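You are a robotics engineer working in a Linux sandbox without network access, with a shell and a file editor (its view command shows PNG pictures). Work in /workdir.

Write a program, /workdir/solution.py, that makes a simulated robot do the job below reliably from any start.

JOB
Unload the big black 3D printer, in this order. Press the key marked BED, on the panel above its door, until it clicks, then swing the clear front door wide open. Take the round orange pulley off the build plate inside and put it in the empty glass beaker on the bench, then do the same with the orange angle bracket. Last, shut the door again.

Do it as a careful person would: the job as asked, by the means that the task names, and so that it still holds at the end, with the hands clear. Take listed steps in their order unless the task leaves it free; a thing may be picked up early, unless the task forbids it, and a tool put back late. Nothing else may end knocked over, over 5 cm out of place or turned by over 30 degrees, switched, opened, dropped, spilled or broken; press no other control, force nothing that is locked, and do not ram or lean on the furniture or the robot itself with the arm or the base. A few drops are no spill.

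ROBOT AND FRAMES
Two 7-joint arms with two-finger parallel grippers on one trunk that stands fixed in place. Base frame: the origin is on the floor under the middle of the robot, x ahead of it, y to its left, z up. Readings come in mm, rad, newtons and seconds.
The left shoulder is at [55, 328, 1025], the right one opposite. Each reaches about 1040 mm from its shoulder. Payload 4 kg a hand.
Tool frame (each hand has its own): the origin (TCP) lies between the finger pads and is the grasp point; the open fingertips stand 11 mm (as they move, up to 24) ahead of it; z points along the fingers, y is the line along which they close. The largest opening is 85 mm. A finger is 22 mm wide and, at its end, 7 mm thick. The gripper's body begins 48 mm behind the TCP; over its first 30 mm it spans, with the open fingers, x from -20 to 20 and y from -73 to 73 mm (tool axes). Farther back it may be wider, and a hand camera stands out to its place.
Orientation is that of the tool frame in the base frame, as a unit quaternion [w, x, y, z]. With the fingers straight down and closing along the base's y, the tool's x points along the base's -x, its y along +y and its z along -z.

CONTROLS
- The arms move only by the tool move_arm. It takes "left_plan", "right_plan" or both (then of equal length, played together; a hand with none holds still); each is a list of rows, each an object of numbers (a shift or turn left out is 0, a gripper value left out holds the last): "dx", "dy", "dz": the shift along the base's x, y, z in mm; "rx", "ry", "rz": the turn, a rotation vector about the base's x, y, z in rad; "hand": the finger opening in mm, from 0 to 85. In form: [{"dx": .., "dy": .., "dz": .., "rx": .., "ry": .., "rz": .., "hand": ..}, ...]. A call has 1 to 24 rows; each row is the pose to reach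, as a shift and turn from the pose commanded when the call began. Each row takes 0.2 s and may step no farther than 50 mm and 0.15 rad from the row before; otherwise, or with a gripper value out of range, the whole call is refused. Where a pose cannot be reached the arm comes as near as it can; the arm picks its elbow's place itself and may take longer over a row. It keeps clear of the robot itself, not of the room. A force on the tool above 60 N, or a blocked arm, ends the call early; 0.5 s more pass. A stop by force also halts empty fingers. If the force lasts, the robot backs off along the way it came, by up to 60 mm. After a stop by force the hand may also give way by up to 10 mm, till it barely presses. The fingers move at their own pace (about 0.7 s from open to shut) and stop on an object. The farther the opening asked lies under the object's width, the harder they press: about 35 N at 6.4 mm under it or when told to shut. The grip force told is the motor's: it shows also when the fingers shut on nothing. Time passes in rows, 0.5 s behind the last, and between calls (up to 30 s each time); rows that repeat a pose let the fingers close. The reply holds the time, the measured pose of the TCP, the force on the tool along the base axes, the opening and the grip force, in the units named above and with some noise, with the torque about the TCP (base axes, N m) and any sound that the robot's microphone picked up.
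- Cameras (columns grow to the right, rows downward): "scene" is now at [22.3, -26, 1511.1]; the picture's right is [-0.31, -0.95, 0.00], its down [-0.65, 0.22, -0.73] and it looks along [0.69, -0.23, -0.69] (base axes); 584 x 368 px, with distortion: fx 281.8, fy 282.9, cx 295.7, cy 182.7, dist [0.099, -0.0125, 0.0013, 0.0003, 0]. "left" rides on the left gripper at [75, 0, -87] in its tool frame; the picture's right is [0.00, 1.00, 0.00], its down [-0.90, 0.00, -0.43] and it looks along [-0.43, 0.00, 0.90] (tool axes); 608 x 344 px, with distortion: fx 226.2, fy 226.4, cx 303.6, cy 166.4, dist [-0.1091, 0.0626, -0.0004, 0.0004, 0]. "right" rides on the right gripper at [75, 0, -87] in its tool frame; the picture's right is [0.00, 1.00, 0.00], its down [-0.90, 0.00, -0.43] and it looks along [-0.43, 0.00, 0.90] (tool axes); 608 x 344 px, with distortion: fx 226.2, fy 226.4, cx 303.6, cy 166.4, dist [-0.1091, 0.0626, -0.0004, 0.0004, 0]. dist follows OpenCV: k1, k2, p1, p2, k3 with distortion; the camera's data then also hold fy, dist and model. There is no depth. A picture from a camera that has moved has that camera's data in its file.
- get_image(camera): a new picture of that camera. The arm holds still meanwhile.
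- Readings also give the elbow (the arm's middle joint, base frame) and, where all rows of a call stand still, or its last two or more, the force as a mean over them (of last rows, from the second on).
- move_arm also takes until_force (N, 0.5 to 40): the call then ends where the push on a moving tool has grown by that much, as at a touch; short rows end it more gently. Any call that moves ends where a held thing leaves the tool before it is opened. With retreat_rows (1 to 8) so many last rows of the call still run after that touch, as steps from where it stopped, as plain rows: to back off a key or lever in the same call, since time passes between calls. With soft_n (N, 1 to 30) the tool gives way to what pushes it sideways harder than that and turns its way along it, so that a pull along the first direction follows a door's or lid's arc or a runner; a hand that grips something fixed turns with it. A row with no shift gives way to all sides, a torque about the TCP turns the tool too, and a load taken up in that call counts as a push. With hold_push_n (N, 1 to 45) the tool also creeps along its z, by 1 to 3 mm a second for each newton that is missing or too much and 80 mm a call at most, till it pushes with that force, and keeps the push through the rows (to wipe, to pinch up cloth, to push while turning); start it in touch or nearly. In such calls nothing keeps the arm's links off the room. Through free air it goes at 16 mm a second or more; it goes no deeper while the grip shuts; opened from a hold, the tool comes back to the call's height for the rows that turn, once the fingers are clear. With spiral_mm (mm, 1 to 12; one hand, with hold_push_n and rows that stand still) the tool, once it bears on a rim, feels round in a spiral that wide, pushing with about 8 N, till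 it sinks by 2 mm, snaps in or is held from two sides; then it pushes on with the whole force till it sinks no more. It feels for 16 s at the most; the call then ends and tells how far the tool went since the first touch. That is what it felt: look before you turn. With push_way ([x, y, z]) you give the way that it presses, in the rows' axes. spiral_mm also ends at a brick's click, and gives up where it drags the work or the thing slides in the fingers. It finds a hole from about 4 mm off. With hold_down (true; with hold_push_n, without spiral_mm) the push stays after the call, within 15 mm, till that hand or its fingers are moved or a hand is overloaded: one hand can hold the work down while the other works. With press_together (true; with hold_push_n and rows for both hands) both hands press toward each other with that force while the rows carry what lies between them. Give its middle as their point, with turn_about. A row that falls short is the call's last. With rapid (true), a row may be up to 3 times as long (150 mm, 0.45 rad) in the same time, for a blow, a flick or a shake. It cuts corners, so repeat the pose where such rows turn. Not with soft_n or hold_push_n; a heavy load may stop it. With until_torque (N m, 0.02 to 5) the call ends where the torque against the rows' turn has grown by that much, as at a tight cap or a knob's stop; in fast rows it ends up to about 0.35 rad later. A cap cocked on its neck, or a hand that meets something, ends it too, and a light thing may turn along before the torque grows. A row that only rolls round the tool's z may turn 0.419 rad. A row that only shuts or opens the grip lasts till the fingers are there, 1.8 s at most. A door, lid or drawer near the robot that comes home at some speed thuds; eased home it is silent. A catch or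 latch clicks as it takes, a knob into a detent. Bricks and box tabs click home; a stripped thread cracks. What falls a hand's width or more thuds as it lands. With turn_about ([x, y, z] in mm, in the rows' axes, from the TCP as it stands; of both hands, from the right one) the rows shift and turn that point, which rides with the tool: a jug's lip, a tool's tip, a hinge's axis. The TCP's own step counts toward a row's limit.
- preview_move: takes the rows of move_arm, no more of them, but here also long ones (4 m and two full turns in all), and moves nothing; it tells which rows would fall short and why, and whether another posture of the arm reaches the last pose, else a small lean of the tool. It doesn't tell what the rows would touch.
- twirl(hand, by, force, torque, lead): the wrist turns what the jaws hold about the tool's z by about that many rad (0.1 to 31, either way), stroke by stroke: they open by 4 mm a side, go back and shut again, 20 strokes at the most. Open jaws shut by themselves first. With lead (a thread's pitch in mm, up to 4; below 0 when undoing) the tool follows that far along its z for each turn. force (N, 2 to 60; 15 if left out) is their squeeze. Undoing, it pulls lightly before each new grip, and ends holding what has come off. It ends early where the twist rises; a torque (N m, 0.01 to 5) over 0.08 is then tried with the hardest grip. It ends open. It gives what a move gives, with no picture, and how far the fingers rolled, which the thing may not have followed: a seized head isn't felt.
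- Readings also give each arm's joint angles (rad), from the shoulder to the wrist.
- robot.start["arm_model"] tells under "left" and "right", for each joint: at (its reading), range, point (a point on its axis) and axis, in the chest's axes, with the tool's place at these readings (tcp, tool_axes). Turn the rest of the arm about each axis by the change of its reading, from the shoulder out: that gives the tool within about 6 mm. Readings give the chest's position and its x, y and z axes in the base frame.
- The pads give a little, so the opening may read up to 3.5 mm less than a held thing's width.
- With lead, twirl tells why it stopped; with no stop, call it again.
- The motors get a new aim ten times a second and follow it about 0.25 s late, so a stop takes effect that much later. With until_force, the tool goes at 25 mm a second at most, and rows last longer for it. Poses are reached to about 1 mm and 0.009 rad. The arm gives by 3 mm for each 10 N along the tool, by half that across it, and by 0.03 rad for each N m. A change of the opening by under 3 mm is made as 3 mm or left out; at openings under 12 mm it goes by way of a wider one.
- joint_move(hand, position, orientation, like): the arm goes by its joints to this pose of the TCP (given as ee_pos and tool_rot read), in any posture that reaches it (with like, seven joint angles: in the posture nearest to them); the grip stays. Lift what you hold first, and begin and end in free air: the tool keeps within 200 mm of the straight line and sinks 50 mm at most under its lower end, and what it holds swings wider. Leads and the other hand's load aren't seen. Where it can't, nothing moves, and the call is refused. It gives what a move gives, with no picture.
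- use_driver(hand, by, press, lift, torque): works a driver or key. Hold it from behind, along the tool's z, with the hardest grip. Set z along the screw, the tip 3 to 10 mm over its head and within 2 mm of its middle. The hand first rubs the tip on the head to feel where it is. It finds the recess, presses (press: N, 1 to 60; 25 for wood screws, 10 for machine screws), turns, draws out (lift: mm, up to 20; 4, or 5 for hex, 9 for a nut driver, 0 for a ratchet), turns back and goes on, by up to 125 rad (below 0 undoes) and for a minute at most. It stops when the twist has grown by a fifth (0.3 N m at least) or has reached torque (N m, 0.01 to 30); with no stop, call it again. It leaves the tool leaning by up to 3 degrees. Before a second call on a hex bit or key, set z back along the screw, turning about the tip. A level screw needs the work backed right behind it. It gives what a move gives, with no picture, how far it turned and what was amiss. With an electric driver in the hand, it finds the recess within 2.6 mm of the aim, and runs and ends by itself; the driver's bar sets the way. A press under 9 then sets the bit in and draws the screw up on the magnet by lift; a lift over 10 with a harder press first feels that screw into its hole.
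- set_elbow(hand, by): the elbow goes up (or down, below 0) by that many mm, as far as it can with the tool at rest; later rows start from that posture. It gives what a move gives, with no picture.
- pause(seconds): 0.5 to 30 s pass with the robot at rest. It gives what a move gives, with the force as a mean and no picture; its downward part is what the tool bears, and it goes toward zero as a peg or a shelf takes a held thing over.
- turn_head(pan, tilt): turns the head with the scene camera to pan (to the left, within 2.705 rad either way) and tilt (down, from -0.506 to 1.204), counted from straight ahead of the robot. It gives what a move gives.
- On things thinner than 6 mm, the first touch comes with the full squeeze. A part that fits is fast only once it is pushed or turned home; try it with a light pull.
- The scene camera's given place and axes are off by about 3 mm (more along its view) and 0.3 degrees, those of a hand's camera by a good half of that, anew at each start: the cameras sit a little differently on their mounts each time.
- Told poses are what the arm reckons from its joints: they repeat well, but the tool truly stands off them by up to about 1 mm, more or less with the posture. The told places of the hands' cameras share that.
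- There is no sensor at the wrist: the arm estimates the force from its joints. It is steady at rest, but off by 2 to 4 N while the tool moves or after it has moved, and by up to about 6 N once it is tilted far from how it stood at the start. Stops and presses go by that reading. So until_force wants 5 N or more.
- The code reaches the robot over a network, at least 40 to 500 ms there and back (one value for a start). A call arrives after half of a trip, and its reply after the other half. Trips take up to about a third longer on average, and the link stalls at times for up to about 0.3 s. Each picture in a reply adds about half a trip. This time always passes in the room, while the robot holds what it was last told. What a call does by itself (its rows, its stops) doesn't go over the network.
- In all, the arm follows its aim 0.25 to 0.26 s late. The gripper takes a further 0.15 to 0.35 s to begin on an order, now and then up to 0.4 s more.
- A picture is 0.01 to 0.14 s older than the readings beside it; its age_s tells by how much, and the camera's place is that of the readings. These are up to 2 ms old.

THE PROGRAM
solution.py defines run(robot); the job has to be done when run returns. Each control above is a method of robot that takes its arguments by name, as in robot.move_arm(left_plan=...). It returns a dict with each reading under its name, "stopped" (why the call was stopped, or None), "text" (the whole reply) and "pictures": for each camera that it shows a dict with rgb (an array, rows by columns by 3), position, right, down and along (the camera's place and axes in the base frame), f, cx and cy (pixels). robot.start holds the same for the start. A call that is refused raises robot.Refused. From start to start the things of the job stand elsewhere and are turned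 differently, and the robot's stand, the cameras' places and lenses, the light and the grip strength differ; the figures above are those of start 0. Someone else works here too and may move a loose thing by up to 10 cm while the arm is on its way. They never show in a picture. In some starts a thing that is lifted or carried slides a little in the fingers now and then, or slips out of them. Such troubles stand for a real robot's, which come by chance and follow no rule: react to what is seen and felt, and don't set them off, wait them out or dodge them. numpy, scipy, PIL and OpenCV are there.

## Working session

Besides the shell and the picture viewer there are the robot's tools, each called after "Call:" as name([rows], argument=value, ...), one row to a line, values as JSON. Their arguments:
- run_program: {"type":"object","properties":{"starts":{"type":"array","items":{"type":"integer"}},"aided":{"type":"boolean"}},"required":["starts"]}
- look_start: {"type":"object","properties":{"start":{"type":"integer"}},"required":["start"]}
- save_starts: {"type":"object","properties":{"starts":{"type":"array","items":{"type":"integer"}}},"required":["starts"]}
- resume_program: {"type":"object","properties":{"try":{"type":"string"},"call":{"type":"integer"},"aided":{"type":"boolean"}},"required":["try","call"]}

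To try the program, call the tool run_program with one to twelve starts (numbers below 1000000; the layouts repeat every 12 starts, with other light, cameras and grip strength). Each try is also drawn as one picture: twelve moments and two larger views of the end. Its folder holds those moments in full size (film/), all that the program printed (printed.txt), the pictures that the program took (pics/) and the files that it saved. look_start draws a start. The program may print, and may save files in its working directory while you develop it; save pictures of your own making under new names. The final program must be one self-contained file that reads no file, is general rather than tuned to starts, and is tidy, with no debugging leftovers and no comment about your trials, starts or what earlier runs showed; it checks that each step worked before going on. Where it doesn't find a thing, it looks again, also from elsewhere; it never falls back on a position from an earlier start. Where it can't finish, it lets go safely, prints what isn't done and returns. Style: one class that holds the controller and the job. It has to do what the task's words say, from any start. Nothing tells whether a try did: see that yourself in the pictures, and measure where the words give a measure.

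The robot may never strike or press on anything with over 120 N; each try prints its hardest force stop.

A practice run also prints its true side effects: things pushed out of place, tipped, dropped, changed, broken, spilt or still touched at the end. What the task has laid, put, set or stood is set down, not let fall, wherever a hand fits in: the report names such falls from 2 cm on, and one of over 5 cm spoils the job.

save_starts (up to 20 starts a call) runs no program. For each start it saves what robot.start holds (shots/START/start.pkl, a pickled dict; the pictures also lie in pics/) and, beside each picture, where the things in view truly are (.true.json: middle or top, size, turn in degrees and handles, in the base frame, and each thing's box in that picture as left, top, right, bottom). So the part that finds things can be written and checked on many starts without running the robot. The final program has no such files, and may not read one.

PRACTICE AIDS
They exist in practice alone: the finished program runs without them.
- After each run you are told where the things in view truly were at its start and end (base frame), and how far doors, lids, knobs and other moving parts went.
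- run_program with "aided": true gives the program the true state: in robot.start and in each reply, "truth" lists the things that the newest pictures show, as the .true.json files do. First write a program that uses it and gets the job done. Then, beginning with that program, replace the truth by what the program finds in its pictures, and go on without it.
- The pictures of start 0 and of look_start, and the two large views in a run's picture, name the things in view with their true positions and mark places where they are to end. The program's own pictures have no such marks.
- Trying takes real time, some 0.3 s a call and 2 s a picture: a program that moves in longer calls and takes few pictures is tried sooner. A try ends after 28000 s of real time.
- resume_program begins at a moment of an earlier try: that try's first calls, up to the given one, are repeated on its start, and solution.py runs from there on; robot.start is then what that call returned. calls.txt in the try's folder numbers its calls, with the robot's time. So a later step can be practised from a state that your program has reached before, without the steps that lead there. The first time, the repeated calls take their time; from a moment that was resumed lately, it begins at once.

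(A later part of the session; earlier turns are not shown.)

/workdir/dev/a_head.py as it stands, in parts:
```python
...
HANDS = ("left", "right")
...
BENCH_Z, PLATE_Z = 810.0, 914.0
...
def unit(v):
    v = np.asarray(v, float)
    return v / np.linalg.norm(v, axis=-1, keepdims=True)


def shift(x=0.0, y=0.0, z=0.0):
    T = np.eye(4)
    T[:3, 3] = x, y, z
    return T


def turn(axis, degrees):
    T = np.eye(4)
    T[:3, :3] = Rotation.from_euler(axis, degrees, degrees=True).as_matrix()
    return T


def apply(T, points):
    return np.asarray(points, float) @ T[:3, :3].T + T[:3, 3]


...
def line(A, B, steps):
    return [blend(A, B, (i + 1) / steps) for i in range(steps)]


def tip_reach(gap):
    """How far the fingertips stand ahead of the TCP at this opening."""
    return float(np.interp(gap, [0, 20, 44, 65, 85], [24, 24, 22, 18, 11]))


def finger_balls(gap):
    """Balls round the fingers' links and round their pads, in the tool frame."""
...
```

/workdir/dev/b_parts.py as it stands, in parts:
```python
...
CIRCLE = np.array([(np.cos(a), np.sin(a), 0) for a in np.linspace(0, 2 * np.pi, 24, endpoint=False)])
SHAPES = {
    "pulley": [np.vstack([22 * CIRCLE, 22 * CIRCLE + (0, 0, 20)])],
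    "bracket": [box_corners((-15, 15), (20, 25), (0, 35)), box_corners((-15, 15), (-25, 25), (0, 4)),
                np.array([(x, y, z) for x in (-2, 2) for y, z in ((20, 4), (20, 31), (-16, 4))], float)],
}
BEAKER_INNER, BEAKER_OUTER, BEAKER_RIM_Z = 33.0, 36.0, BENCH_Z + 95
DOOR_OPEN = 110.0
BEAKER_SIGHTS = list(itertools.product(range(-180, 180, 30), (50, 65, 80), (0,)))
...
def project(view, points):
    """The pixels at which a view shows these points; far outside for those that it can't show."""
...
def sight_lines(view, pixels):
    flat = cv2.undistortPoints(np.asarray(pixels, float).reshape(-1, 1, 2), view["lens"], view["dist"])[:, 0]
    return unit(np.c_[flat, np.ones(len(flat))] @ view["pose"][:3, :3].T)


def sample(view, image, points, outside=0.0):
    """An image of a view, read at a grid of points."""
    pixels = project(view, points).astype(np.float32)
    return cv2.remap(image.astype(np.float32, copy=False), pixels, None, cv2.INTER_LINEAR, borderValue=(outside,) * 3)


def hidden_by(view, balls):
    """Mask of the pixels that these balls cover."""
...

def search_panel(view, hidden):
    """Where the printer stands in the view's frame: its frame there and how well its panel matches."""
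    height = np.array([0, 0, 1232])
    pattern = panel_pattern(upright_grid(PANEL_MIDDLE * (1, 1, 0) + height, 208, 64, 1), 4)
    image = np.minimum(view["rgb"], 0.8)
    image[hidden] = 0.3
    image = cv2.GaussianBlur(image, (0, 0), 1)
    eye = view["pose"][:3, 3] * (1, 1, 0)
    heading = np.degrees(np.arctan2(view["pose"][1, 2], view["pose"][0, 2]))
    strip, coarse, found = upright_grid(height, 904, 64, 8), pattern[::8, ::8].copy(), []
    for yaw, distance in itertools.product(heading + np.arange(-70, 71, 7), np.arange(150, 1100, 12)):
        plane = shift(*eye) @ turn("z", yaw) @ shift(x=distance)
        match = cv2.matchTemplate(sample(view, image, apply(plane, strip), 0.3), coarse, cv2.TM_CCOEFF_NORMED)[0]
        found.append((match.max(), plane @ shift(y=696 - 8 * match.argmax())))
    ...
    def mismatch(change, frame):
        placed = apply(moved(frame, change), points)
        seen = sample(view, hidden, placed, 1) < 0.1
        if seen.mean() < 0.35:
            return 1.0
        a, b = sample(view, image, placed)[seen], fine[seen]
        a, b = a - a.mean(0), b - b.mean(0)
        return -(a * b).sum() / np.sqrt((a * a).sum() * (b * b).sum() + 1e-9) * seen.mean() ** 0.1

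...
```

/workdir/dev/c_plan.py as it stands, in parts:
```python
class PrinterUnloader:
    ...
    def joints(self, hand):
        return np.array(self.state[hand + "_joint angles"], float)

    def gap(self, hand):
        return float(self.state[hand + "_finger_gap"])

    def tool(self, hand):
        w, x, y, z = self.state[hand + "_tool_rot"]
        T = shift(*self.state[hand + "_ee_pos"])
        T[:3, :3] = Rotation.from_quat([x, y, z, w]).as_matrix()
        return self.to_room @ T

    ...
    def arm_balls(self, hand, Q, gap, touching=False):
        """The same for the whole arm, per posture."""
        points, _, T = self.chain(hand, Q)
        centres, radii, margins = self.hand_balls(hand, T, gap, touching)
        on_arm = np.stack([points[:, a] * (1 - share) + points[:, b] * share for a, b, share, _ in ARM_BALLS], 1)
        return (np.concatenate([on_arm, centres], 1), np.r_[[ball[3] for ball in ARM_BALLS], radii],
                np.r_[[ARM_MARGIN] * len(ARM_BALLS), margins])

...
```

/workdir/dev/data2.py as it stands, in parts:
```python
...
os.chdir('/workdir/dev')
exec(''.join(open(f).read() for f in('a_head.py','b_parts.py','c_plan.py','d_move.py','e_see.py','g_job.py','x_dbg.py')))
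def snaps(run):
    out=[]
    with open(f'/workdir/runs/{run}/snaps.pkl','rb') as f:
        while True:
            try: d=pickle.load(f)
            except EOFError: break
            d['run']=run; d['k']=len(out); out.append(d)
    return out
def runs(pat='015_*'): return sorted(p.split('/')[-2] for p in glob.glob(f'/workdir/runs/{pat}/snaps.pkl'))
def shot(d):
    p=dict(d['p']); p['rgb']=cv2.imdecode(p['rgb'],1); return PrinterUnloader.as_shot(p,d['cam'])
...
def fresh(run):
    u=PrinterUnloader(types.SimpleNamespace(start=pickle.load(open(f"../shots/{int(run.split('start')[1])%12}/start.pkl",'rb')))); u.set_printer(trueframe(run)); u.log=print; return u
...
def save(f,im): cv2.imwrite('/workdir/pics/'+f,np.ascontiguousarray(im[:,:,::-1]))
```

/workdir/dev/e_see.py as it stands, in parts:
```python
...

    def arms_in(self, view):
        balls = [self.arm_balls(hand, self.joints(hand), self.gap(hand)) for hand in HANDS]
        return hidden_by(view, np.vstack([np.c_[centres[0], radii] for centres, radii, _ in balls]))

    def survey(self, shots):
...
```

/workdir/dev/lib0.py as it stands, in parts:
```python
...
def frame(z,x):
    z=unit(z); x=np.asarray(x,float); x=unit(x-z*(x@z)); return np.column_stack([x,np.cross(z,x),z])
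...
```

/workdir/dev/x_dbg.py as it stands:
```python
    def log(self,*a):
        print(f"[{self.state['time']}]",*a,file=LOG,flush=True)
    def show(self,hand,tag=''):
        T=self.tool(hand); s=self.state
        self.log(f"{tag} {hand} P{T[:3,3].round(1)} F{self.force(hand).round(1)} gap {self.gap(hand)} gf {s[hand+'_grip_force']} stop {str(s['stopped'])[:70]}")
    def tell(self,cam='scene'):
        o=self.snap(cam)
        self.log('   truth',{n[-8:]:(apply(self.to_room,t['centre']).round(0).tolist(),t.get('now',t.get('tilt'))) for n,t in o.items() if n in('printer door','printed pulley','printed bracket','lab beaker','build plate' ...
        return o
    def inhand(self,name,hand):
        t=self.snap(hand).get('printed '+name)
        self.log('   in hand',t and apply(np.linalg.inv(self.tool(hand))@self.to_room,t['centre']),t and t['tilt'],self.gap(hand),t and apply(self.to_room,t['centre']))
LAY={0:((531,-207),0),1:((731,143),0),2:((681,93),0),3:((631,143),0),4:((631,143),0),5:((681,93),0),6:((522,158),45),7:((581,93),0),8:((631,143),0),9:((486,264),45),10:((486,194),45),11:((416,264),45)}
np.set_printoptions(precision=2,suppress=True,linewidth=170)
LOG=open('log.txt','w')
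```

View /workdir/pics/m.png

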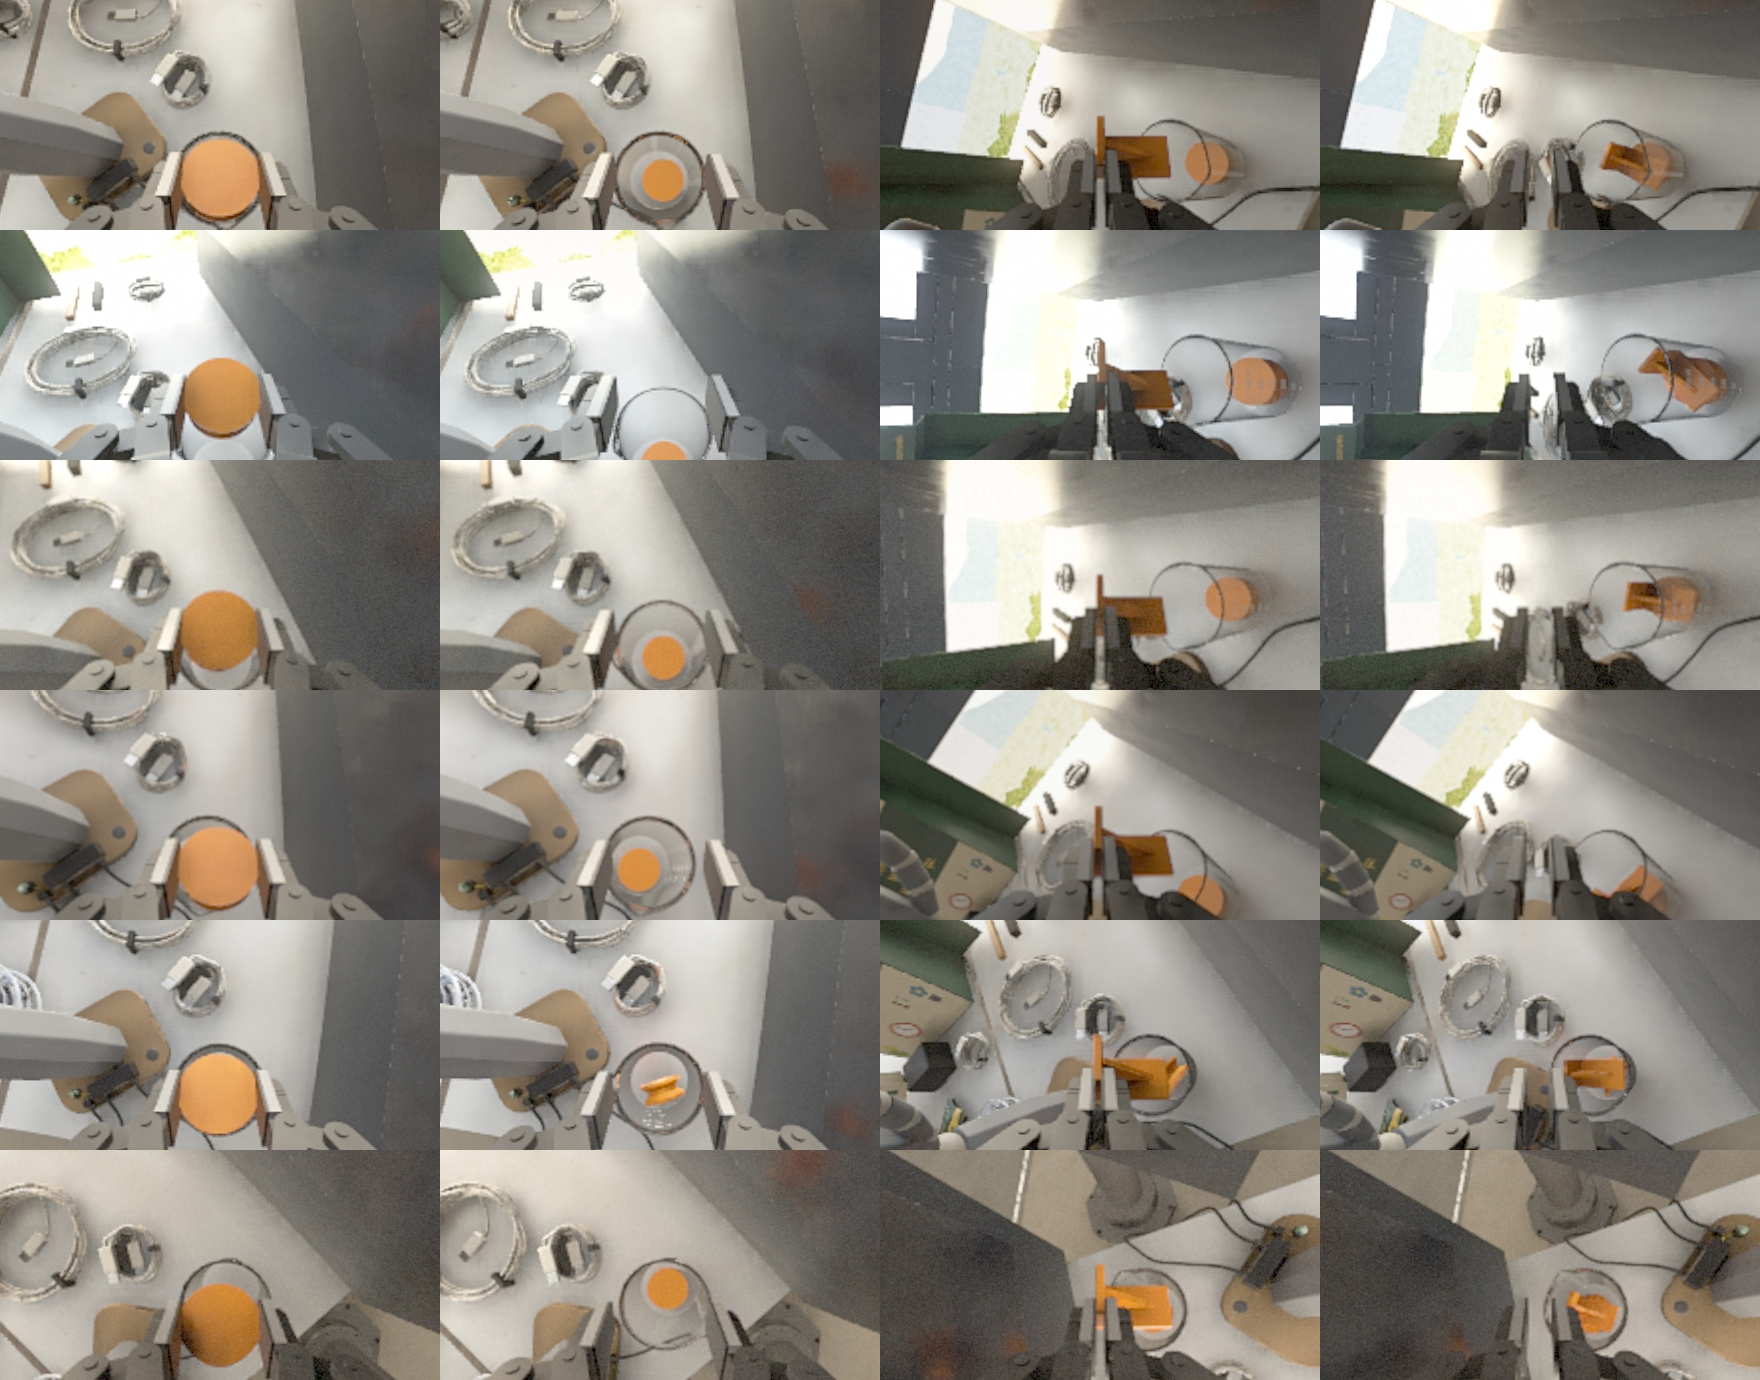

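```bash
cd /workdir/dev; python - <<'EOF'
s=open('b_parts.py').read()
s=s.replace('''    "pulley": [np.vstack([22 * CIRCLE, 22 * CIRCLE + (0, 0, 20)])],''','''    "pulley": [np.vstack([r * CIRCLE + (0, 0, low), r * CIRCLE + (0, 0, high)])
               for r, low, high in ((22, 0, 4), (17, 4, 16), (22, 16, 20))],''')
s=s.replace('''BEAKER_INNER, BEAKER_OUTER''','''# The ways in which each part can lie, as the direction that then points down.
RESTS = {"pulley": [(0, 0, -1), (1, 0, 0)], "bracket": [(0, 0, -1), (0, 1, 0), (1, 0, 0), (-1, 0, 0), (0, -31, 45)]}
# What a part can lie on: x range, y range and height of the build plate, the printer's floor and the bench.
SUPPORTS = [((70, 318), (-308, -68), PLATE_Z), ((0, 330), (-376, 0), 865.0), ((12, 400), (42, 400), BENCH_Z)]
BEAKER_INNER, BEAKER_OUTER''',1)
s=s.rstrip('\n')+'''


def orange_mask(view):
    rgb = cv2.GaussianBlur(view["rgb"] ** 2, (0, 0), 0.6)
    excess = rgb[..., 0] - rgb[..., 1]
    redness = excess / (rgb[..., 0] + 0.05)
    strong = redness[(redness > 0.33) & (excess > 0.1)]
    least = max(0.28, 0.62 * np.percentile(strong, 75)) if strong.size else 1
    return (redness > least) & (excess > np.maximum(0.04, 0.5 * cv2.dilate(excess, np.ones((3, 3)))))


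def outlines(view):
    """The outlines of a view's orange patches as pixels, without those at the picture's edge or at the robot."""
    unsure = ndimage.binary_dilation(view["hidden"], iterations=2, border_value=1)
    contours, _ = cv2.findContours(view["orange"].astype(np.uint8), cv2.RETR_EXTERNAL, cv2.CHAIN_APPROX_NONE)
    kept = [c[~unsure[c[:, 0, 1], c[:, 0, 0]], 0].astype(float) for c in contours if cv2.contourArea(c) > 25]
    return [pixels for pixels in kept if len(pixels) > 15]


def outside_part(view, name, pose, pixels):
    """How far each pixel lies outside the silhouette of a part in this pose, below 0 inside."""
    distances = []
    for piece in SHAPES[name]:
        corners = project(view, apply(pose, piece))
        hull = corners[cv2.convexHull(corners.astype(np.float32), returnPoints=False)[:, 0]]
        edges = np.roll(hull, -1, 0) - hull
        normals = edges[:, ::-1] * (1, -1) / (np.linalg.norm(edges, axis=1, keepdims=True) + 1e-9)
        distances.append((pixels @ normals.T - (hull * normals).sum(1)).max(1))
    return np.min(distances, 0)


def part_match(view, name, pose):
    """From 0 to 1: how well the orange pixels agree with a part in this pose. None if it is hardly in sight."""
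    corners = project(view, apply(pose, np.vstack(SHAPES[name])))
    low = np.maximum(corners.min(0) - 6, 0).astype(int)
    high = np.minimum(corners.max(0) + 7, view["rgb"].shape[1::-1]).astype(int)
    u, v = (a.ravel() for a in np.meshgrid(np.arange(low[0], high[0]), np.arange(low[1], high[1])))
    distance = outside_part(view, name, pose, np.c_[u, v])
    inside, around = distance < -0.5, (distance > 1) & (distance < 6)
    orange, shown = view["orange"][v, u], ~view["hidden"][v, u]
    if corners.min() < -200 or (inside & shown).sum() < max(40, 0.15 * inside.sum()):
        return None
    return (inside & shown & orange).sum() / ((inside & shown).sum() + (around & shown & orange).sum())


def fit_part(views, name, pose, frame, spreads):
    """Fits a part's pose to the views' outlines. It may shift (mm) and turn (degrees) along the axes of
    the frame by about the spreads. Gives the pose and how well it matches."""
    spreads, middle = np.array(spreads, float), apply(pose, np.vstack(SHAPES[name])).mean(0)
    free = np.flatnonzero(spreads)

    def moved(x):
        change = np.zeros(6)
        change[free] = x * spreads[free]
        T = shift(*(middle + frame[:3, :3] @ change[:3]))
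        T[:3, :3] = Rotation.from_rotvec(frame[:3, :3] @ np.radians(change[3:])).as_matrix()
        return T @ shift(*-middle) @ pose

    def misfits(x, near, scale):
        off = np.concatenate([outside_part(view, name, moved(x), pixels) + 0.5 for view, pixels in zip(views, near)])
        return np.r_[off / np.sqrt(1 + (off / scale) ** 2) * np.sqrt(40 / len(off)), x]

    x = np.zeros(len(free))
    for scale in (5, 1.5):
        near = [pixels[np.abs(outside_part(view, name, moved(x), pixels)) < 3 * scale]
                for view in views for pixels in [np.vstack([np.empty((0, 2))] + view["outlines"])]]
        if sum(map(len, near)) < 15:
            return pose, 0.0
        x = optimize.least_squares(misfits, x, args=(near, scale), method="lm", ftol=1e-3, max_nfev=120).x
    matches = [m for m in (part_match(view, name, moved(x)) for view in views) if m is not None]
    return moved(x), np.mean(matches) if matches else 0.0


def lying(name, down, yaw):
    """A part's pose when it lies with this direction down, turned by yaw, with its middle over the origin."""
    T = np.eye(4)
    T[:3, :3] = Rotation.align_vectors([(0, 0, -1)], [unit(down)])[0].as_matrix()
    points = apply(T, np.vstack(SHAPES[name]))
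    return turn("z", yaw) @ shift(*-points.mean(0)[:2], -points[:, 2].min()) @ T


def search_part(views, name):
    """The pose in which the views show a part lying, or None."""
    best = (0.8, None)
    for down in RESTS[name]:
        guesses = []
        for view, (xs, ys, z) in itertools.product(views, SUPPORTS):
            for pixels in view["outlines"]:
                eye, ray = view["pose"][:3, 3], sight_lines(view, pixels.mean(0))[0]
                x, y, _ = eye + ray * (z + 12 - eye[2]) / min(ray[2], -0.01)
                if xs[0] < x < xs[1] and ys[0] < y < ys[1]:
                    poses = [shift(x, y, z) @ lying(name, down, yaw) for yaw in range(0, 360, 20)]
                    misfit = [np.abs(outside_part(view, name, pose, pixels)).mean() for pose in poses]
                    guesses += [(misfit[k], poses[k]) for k in np.argsort(misfit)[:3]]
        for _, guess in sorted(guesses, key=lambda item: item[0])[:12]:
            pose, match = fit_part(views, name, guess, np.eye(4), ON_SUPPORT)
            best = max(best, (match, pose), key=lambda item: item[0])
        if best[0] > 0.93:
            break
    LAST.append(best[0]) #DBG
    return best[1]


def rim_darkness(view, points, step):
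    """On a level grid: how much each point looks like a thin dark line, and whether it is in free sight."""
    grey = cv2.GaussianBlur(sample(view, view["rgb"].mean(2), points), (0, 0), 0.7 / step)
    closed = cv2.morphologyEx(grey, cv2.MORPH_CLOSE, cv2.getStructuringElement(cv2.MORPH_ELLIPSE, (int(7 / step),) * 2))
    return (closed - grey) / (closed + 0.2), sample(view, view["hidden"], points, 1) < 0.01


def search_rim(views, around, reach):
    """The beaker's rim within this reach of a point: its middle, and the share of it that shows as a dark line."""
    side = np.arange(-reach - 45, reach + 46.0)
    grid = np.stack(np.meshgrid(around[0] + side, around[1] + side, [BEAKER_RIM_Z], indexing="ij"), -1)[:, :, 0]
    radius = np.hypot(*np.meshgrid(*[np.arange(-45, 46.0)] * 2))
    ring, flanks = (np.exp(-0.5 * (np.abs(radius - RIM_RADIUS) - off) ** 2).astype(np.float32) for off in (0, 4.5))
    total = 0
    for view in views:
        darkness, shown = rim_darkness(view, grid, 1)
        total = total + cv2.matchTemplate(np.minimum(darkness, 0.1) * shown, ring / ring.sum() - flanks / flanks.sum(),
                                          cv2.TM_CCORR)
    i, j = np.unravel_index(total.argmax(), total.shape)
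    return fit_rim(views, grid[i + 45, j + 45, :2])


def fit_rim(views, middle):
    """Refines the rim's middle. Gives it, the share of the rim in sight, and the share of that which is found."""
    angles, offsets = np.linspace(0, 2 * np.pi, 72, endpoint=False), np.arange(-8, 8.1, 0.25)
    outward = np.c_[np.cos(angles), np.sin(angles)]
    for _ in range(2):
        flat = middle + outward[:, None] * (RIM_RADIUS + offsets)[:, None]
        points = np.dstack([flat, np.full(flat.shape[:2], BEAKER_RIM_Z)])
        grey = np.vstack([sample(view, cv2.GaussianBlur(view["rgb"].mean(2), (0, 0), 0.6), points) for view in views])
        shown = np.vstack([sample(view, view["hidden"], points[:, 16:-16], 1) for view in views]).max(1) < 0.01
        flank = np.minimum(grey[:, :-28], grey[:, 28:])
        dip = (flank - grey[:, 14:-14]) / (flank + 0.2)
        off, ways = offsets[14:-14][dip.argmax(1)], np.tile(outward, (len(views), 1))
        dark = shown & (dip.max(1) > 0.035)
        step = optimize.least_squares(lambda x: np.r_[ways[dark] @ x - off[dark], 0.2 * x], np.zeros(2),
                                      loss="cauchy", f_scale=0.7).x
        middle = middle + step
    found = dark & (np.abs(ways @ step - off) < 1.3)
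    LAST.append(np.median(off[found]) if found.any() else 0) #DBG
    return middle, shown.mean(), found.sum() / max(shown.sum(), 1)


'''
s=s.replace("DOOR_OPEN = 110.0","RIM_RADIUS = (BEAKER_INNER + BEAKER_OUTER) / 2\n# How far a part may shift and turn from a guess: on a level support, and between the fingers (tool axes).\nON_SUPPORT, IN_FINGERS = (30, 30, 0, 0, 0, 40), (5, 1, 5, 2, 8, 2)\nDOOR_OPEN = 110.0\nLAST=[] #DBG")
open('b_parts.py','w').write(s)
s=open('e_see.py').read()
s=s.replace('''    def arms_in(self, view):
        balls = [self.arm_balls(hand, self.joints(hand), self.gap(hand)) for hand in HANDS]
        return hidden_by(view, np.vstack([np.c_[centres[0], radii] for centres, radii, _ in balls]))
''','''    def mark_up(self, shot):
        """The view of a new shot, with the pixels that the robot hides, the orange ones and their outlines."""
        view, camera = self.view(shot), shot["camera"]
        if camera in HANDS:
            balls = np.array(sum(finger_balls(self.gap(camera)), []), float)
            balls[:, :3] = apply(self.tool(camera), balls[:, :3])
        else:
            arms = [self.arm_balls(hand, self.joints(hand), self.gap(hand)) for hand in HANDS]
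            balls = np.vstack([np.c_[centres[0], radii] for centres, radii, _ in arms])
        view["hidden"], view["orange"] = hidden_by(view, balls), orange_mask(view)
        view["outlines"] = outlines(view)
        return view
''')
open('e_see.py','w').write(s)
s=open('b_parts.py').read()
s=s.replace("def search_panel(view, hidden):","def search_panel(view):").replace("image[hidden] = 0.3",'image[view["hidden"]] = 0.3').replace("sample(view, hidden, placed, 1)",'sample(view, view["hidden"], placed, 1)')
open('b_parts.py','w').write(s)
EOF
cat >> data2.py <<'EOF'
def vw(u,d):
    u.state.update(d['state']); return u.mark_up(shot(d))
def truepose(u,d,name):
    t=d['known']['printed '+name]; return u.to_room@shift(*t['centre'])@turn('z',t['yaw']+90)@shift(z=-t['size'][2]/2)
def draw(v,name=None,pose=None,rim=None,sc=2):
    im=(255*v['rgb']).astype('uint8'); im[v['hidden']]//=2; im=cv2.resize(im,None,fx=sc,fy=sc)
    for o in v['outlines']:
        p=((o+.5)*sc).astype(int); im[p[:,1],p[:,0]]=(0,255,0)
    if pose is not None:
        for pc in SHAPES[name]: cv2.polylines(im,[cv2.convexHull(((project(v,apply(pose,pc))+.5)*sc).astype('int32'))],True,(0,0,255),1)
    if rim is not None:
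        for p in project(v,RIM_RADIUS*CIRCLE+(*rim,BEAKER_RIM_Z)): cv2.circle(im,tuple(((p+.5)*sc).astype(int).tolist()),1,(255,0,0),-1)
    return im
EOF
cat > t20.py <<'EOF'
exec(open('data2.py').read())
ims=[]
for r in runs():
    u=fresh(r); S=snaps(r); ds=[d for d in S if d['tag'][0]=='look_at']; ih=[d for d in S if d['tag'][0]=='inhand']; out=[]
    for name,pair in(('pulley',ds[2:4]),('bracket',ds[2:4]),('bracket',ds[6:8]),('pulley',ds[6:8])):
        V=[vw(u,d) for d in pair]; t=time.time(); P=search_part(V,name); T=truepose(u,pair[0],name)
        out.append(f"{name[0]} {LAST[-1]:.2f} "+('none' if P is None else f"{(P-T)[:3,3].round(1)} {np.degrees(np.arctan2(P[1,0],P[0,0]))*(name!='pulley'):.0f}")+f" {time.time()-t:.1f}s")
    print(r[4:],' | '.join(out))
    out=[]
    for name,k0 in(('pulley',ds[3]['k']),('bracket',ds[7]['k'])):
        for d in S[k0+1:k0+4]:
            v=vw(u,d); T=truepose(u,d,name); P,m=fit_part([v],name,shift(3,-3)@T,np.eye(4),ON_SUPPORT)
            out.append(f"{m:.2f} {(P-T)[:2,3].round(1)}")
            if r in runs()[:3] and d is not S[k0+2]: ims.append(draw(v,name,P)[160:560,400:840])
    print('    ',' | '.join(out))
save('m.png',np.vstack([np.hstack(ims[i:i+4]) for i in(0,4,8)]))
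EOF
python t20.py 2>&1 | sed 's/  */ /g' | tail -30
```

```text
start24 p 1.00 [-3.4 -1.3 0. ] 0 0.4s | b 0.98 [-3. -0.8 0.5] 1 0.4s | b 0.98 [-2.6 -0.5 0.5] -7 0.3s | p 0.80 none 1.1s
 0.99 [-3.5 -0.6] | 1.00 [-3.3 -0.8] | 0.99 [-2.5 -0.7] | 0.95 [-2.5 -0.3] | 0.94 [-2.7 -0.1] | 0.95 [-2.9 0.1]
start25 p 0.99 [ 3.5 -0.4 0. ] 0 0.4s | b 0.95 [ 4.4 -1.7 0.5] -1 0.5s | b 0.95 [ 4.8 -1.4 0.5] -0 0.4s | p 0.80 none 1.1s
 0.98 [2.9 0.8] | 1.00 [2.8 0.6] | 0.99 [3.2 0.6] | 0.99 [ 6.2 -0.9] | 0.92 [ 4.5 -1.6] | 0.84 [ 4.2 -1.4]
start26 p 1.00 [4.3 0.4 0. ] 0 0.4s | b 0.98 [ 5.1 -1.6 0.5] 1 0.4s | b 0.96 [3.1 0.3 0.5] 0 0.4s | p 0.80 none 0.9s
 0.98 [ 3.1 -0.6] | 1.00 [ 2. -0.2] | 0.99 [ 1.6 -0.7] | 0.91 [3.4 0.1] | 0.95 [ 1.4 -0.7] | 0.89 [ 2.1 -0.5]
start27 p 1.00 [1.2 1.2 0. ] 0 0.4s | b 0.94 [ 1.4 -1.2 0.5] -2 0.4s | b 0.96 [ 2.6 -0.3 0.5] -2 0.4s | p 0.80 none 0.9s
 1.00 [-0.4 0.5] | 0.99 [-1.3 -0.1] | 0.98 [-1.6 -0.2] | 0.95 [ 1.7 -0.7] | 0.91 [ 0.6 -1.5] | 0.84 [-0.2 -1.1]
start30 p 0.99 [0.1 0.8 0. ] -0 0.4s | b 0.99 [1. 0.8 0.5] 2 0.4s | b 0.97 [ 3. -0.8 0.5] -5 0.4s | p 0.80 none 1.0s
 0.99 [-1. 0.5] | 0.97 [-2.5 -0.4] | 0.94 [-2.5 -1.9] | 0.96 [ 1.8 -0.5] | 0.98 [ 0.1 -0.1] | 0.86 [-0.6 0.1]
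start31 p 0.99 [2.7 3.8 0. ] 0 0.4s | b 0.95 [ 3.6 -0. 0.5] 0 0.5s | b 0.95 [3.3 0.3 0.5] -0 0.4s | p 0.80 none 1.0s
 0.99 [-0.8 2.1] | 0.96 [-2.4 1.1] | 0.91 [-2.1 -0.7] | 0.97 [1.2 0.7] | 0.96 [-0.1 0.5] | 0.89 [-1.3 1.3]
start33 p 0.99 [1.9 3.8 0. ] -0 0.5s | b 0.99 [2.8 1.5 0.5] 2 0.5s | b 0.94 [1.1 3. 0.5] 0 0.4s | p 0.80 none 0.9s
 0.99 [-1. 2.8] | 0.99 [-0.8 2.7] | 1.00 [-0.1 2.9] | 0.97 [1. 3.2] | 0.96 [0.3 2.9] | 0.96 [0.6 3. ]
start34 p 1.00 [3.5 4.2 0. ] 0 0.4s | b 1.00 [2.7 2.9 0.5] 1 0.4s | b 0.97 [ 1.4 -3.6 0.5] 1 0.4s | p 0.80 none 1.1s
 0.99 [-0.4 -2.6] | 0.99 [-1.9 -2.4] | 0.96 [-2.6 -3. ] | 1.00 [ 2.1 -0.3] | 0.99 [ 1. -0.4] | 0.92 [ 0.2 -0. ]
start35 p 0.99 [ 3.6 -0.1 0. ] 0 0.4s | b 0.96 [ 3.6 -1.8 0.5] -0 0.5s | b 0.96 [ 3.3 -2. 0.5] 0 0.4s | p 0.80 none 1.1s
 1.00 [ 1.1 -0.4] | 0.97 [-0.5 -0.8] | 0.93 [-1.4 0. ] | 0.98 [ 1.7 -0.6] | 0.99 [1.1 0.2] | 0.99 [ 2.2 -1.5]
```

View /workdir/pics/m.png

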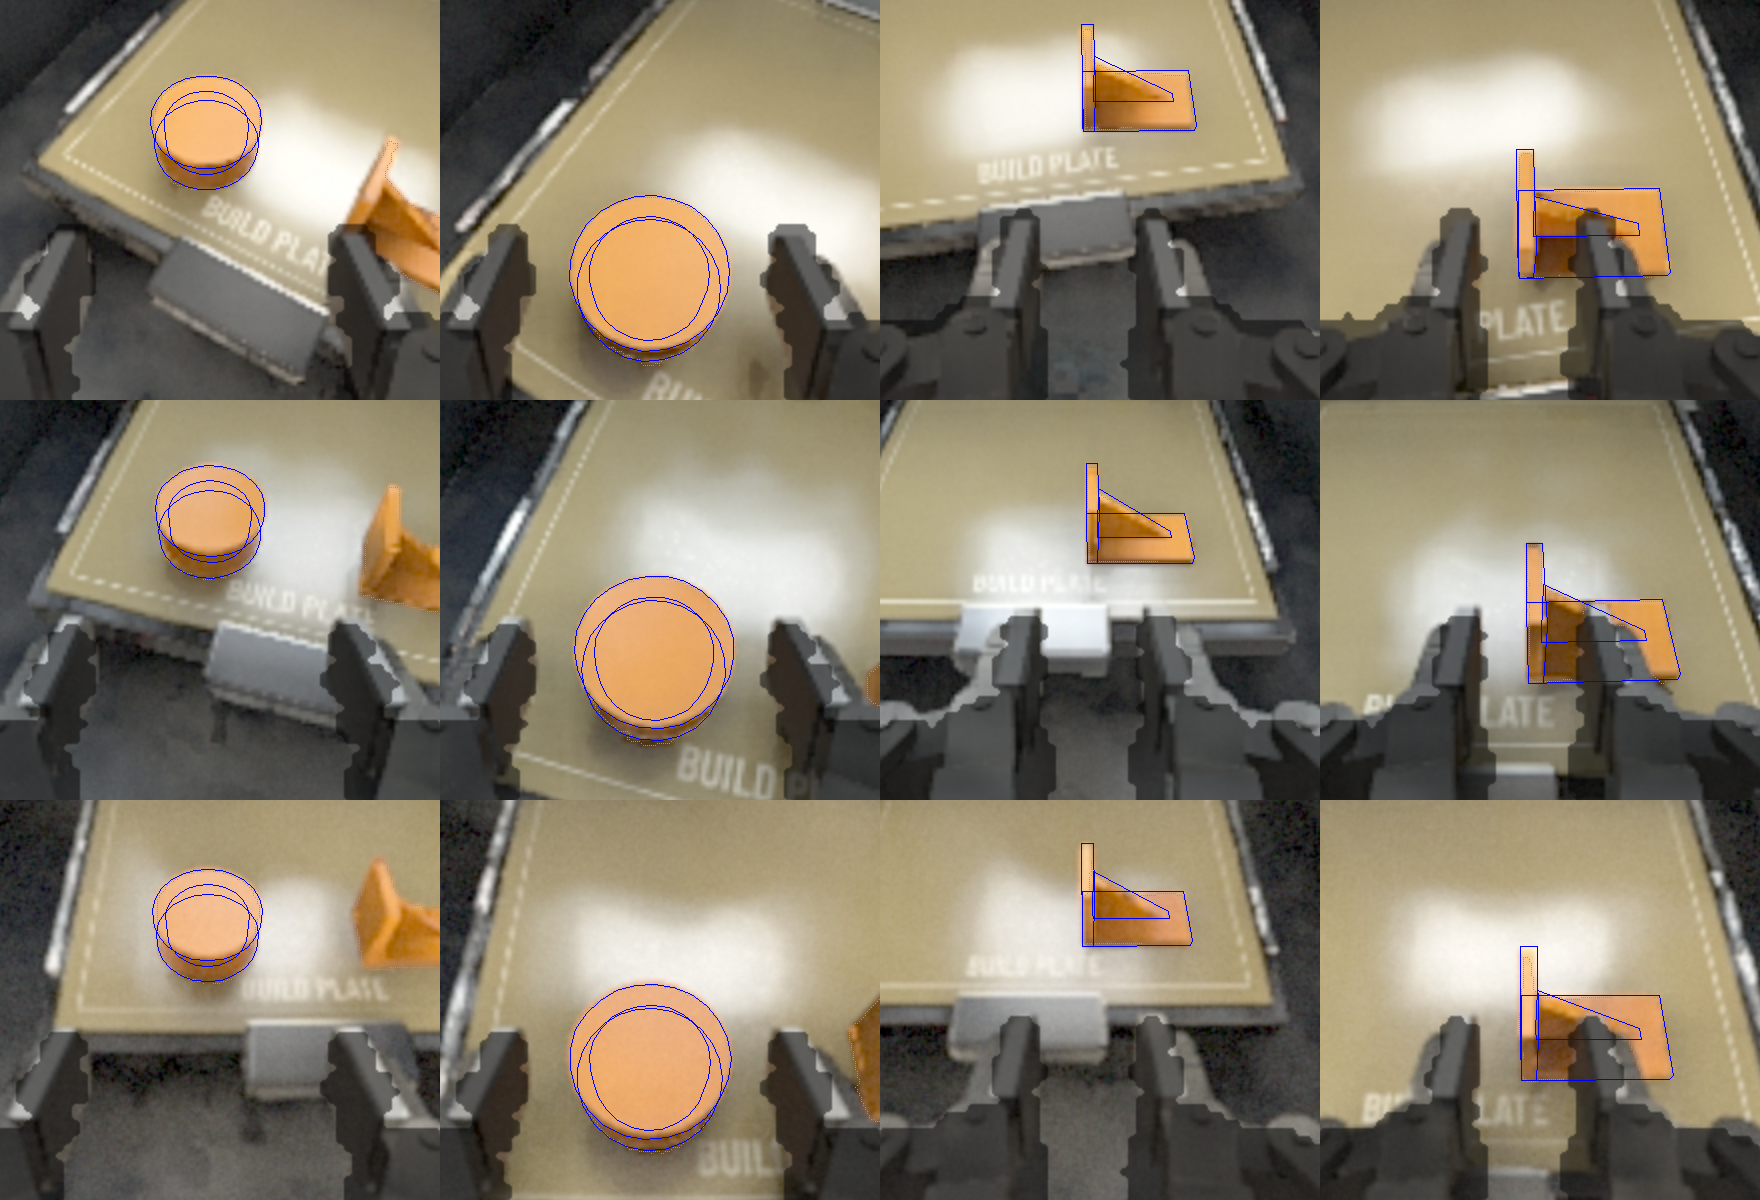

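```bash
cd /workdir/dev; sed -i 's/((20, 4), (20, 31), (-16, 4))/((20, 4), (20, 28), (-15, 4))/' b_parts.py; python - <<'EOF'
s=open('e_see.py').read()
s=s.replace('''            balls = np.array(sum(finger_balls(self.gap(camera)), []), float)
''','''            gap = self.gap(camera)
            flanks = [(x, s * (gap / 2 + out), tip_reach(gap) - back, radius) for s in (-1, 1) for x in (-4, 4)
                      for out, back, radius in ((5, 13, 7), (8, 22, 9), (11, 33, 11))]
            balls = np.array(sum(finger_balls(gap), flanks), float)
''')
open('e_see.py','w').write(s)
EOF
cat > t21.py <<'EOF'
exec(open('data2.py').read())
ims=[]
for r in runs():
    u=fresh(r); S=snaps(r); ds=[d for d in S if d['tag'][0]=='look_at']; tl=[d for d in S if d['tag'][0]=='tell']; out=[]
    B=apply(u.to_room,ds[0]['known']['lab beaker']['centre'])[:2]
    for pair in(ds[0:2],ds[:1],ds[4:6],ds[-2:]):
        V=[vw(u,d) for d in pair]; m,sh,fo=search_rim(V,(150,180),130); out.append(f"{(m-B).round(1)} {sh:.2f} {fo:.2f} r{LAST[-1]:.1f}")
    V=[vw(u,d) for d in ds[:2]]; out.append('fp %.2f %.2f %.2f'%tuple(search_rim(V,c,60)[2] for c in(B+(110,0),B+(0,110),B+(110,110))))
    print(r[9:],' | '.join(out)); out=[]
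    for t in tl[:2]:
        for d in(S[t['k']-2],S[t['k']-1],t):
            v=vw(u,d); v['hidden']=v['hidden']|ndimage.binary_dilation(v['orange'],iterations=1)
            m,sh,fo=fit_rim([v],B); out.append(f"{(m-B).round(1)} {sh:.2f} {fo:.2f}")
            if r in runs()[:3] and d is not t: ims.append(draw(v,rim=m)[130:530,420:860])
    print('    ',' | '.join(out))
save('m.png',np.vstack([np.hstack(ims[i:i+4]) for i in(0,4,8)]))
EOF
python t21.py 2>&1 | sed 's/  */ /g' | tail -30
```

```text
24 [-2.9 0.7] 1.00 0.65 r-0.2 | [-3. 0.7] 1.00 0.67 r-0.2 | [-3.1 1.3] 1.00 0.74 r-0.2 | [-2.6 1.3] 1.00 0.64 r-0.5 | fp 0.13 0.17 0.20
 [-6.7 10.2] 0.04 1.00 | [-3.6 0.4] 0.47 0.74 | [0.7 0. ] 0.58 0.40 | [-1. 3.4] 0.36 0.88 | [-1.7 2.4] 0.40 0.83 | [-0.6 3.4] 0.44 0.84
25 [ 1.3 -2.3] 1.00 0.72 r-0.2 | [ 1.4 -1.9] 1.00 0.67 r0.0 | [ 0.4 -3.2] 1.00 0.74 r-0.2 | [ 0.8 -2.7] 1.00 0.70 r-0.5 | fp 0.12 0.13 0.29
 [ 2.2 -3.9] 0.21 0.87 | [ 2. -3.9] 0.17 0.92 | [ 3.1 -3.7] 0.49 0.91 | [ 1. -3.2] 0.71 0.73 | [-0.9 -3. ] 0.35 0.88 | [ 1.2 -3.1] 0.82 0.61
26 [ 0.5 -1.6] 1.00 0.65 r-0.2 | [ 0.6 -1.7] 1.00 0.72 r-0.2 | [ 1.8 -1.7] 1.00 0.83 r0.0 | [ 0.9 -0.4] 1.00 0.50 r-0.5 | fp 0.13 0.14 0.13
 [ 2.6 -2.5] 0.22 0.94 | [3.1 0.1] 0.26 0.84 | [-0.7 -2.5] 0.68 0.47 | [ 1.8 -0.8] 0.67 0.65 | [ 0.8 -1.3] 0.43 0.84 | [ 2.6 -0.2] 0.83 0.57
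27 [-2.3 0.1] 1.00 0.75 r0.4 | [-2.2 0. ] 1.00 0.72 r0.4 | [-2.7 0.5] 1.00 0.80 r0.2 | [-2.9 0.7] 1.00 0.62 r-0.2 | fp 0.13 0.16 0.21
 [-4.5 0. ] 0.24 0.76 | [-4.3 0.1] 0.18 0.85 | [-3.6 -0.2] 0.39 0.68 | [-4.4 0.5] 0.64 0.65 | [-5. 0.3] 0.32 0.96 | [-4.6 0.7] 0.71 0.61
30 [ 2.6 -0.8] 1.00 0.73 r0.2 | [ 2.4 -1.3] 1.00 0.71 r0.0 | [ 4. -1.] 1.00 0.76 r0.2 | [ 1.6 -1.1] 1.00 0.84 r-0.2 | fp 0.12 0.15 0.30
 [0.7 0.2] 0.21 1.00 | [0.8 0.1] 0.42 0.87 | [1. 0.7] 0.79 0.82 | [-0.8 -0. ] 0.25 0.94 | [2.7 0.1] 0.33 0.79 | [1.5 0. ] 0.38 0.85
31 [-0.4 3. ] 1.00 0.74 r0.2 | [0. 1.9] 1.00 0.72 r0.2 | [0.8 2.5] 1.00 0.83 r0.2 | [1.2 2.9] 1.00 0.78 r0.2 | fp 0.15 0.16 0.18
 [0. 0.] 0.00 0.00 | [-2.4 3.7] 0.32 1.00 | [-2.2 3.4] 0.69 0.94 | [-3.3 2.5] 0.38 0.85 | [0.9 2. ] 0.38 0.63 | [-2.2 2.6] 0.43 0.81
33 [-2.8 2.9] 1.00 0.61 r-0.2 | [-2.7 2.9] 1.00 0.58 r0.0 | [-2.5 1.7] 1.00 0.60 r-0.1 | [-2.6 1.8] 1.00 0.62 r-0.2 | fp 0.12 0.11 0.34
 [-4.1 1.7] 0.04 1.00 | [-2.3 1. ] 0.49 0.60 | [-2.4 0.6] 0.75 0.41 | [-0.8 2.4] 0.53 0.79 | [-0.2 3.3] 0.40 0.97 | [-0.8 3. ] 0.47 0.74
34 [2.2 0.8] 1.00 0.76 r0.2 | [2.1 0.5] 1.00 0.85 r0.2 | [-0.6 -1.3] 1.00 0.66 r0.0 | [1.6 2.2] 1.00 0.62 r-0.2 | fp 0.13 0.13 0.22
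 [-0.1 -1.9] 0.35 0.96 | [ 0. -2.] 0.36 1.00 | [-0.5 -0.9] 0.69 0.62 | [1. 2.4] 0.35 0.92 | [1.9 2.1] 0.49 0.74 | [0.8 2. ] 0.36 0.92
35 [ 1.9 -0.3] 1.00 0.74 r0.0 | [ 2.2 -0.1] 1.00 0.71 r0.0 | [ 1.6 -0.3] 1.00 0.80 r-0.2 | [1.8 0.4] 1.00 0.73 r-0.5 | fp 0.15 0.20 0.17
 [ 1.2 -0.3] 0.42 0.97 | [1.2 0.1] 0.36 1.00 | [ 0.9 -0.1] 0.76 0.87 | [2.3 0.7] 0.51 0.81 | [2.4 0.9] 0.51 0.76 | [2.2 0.7] 0.56 0.75
```

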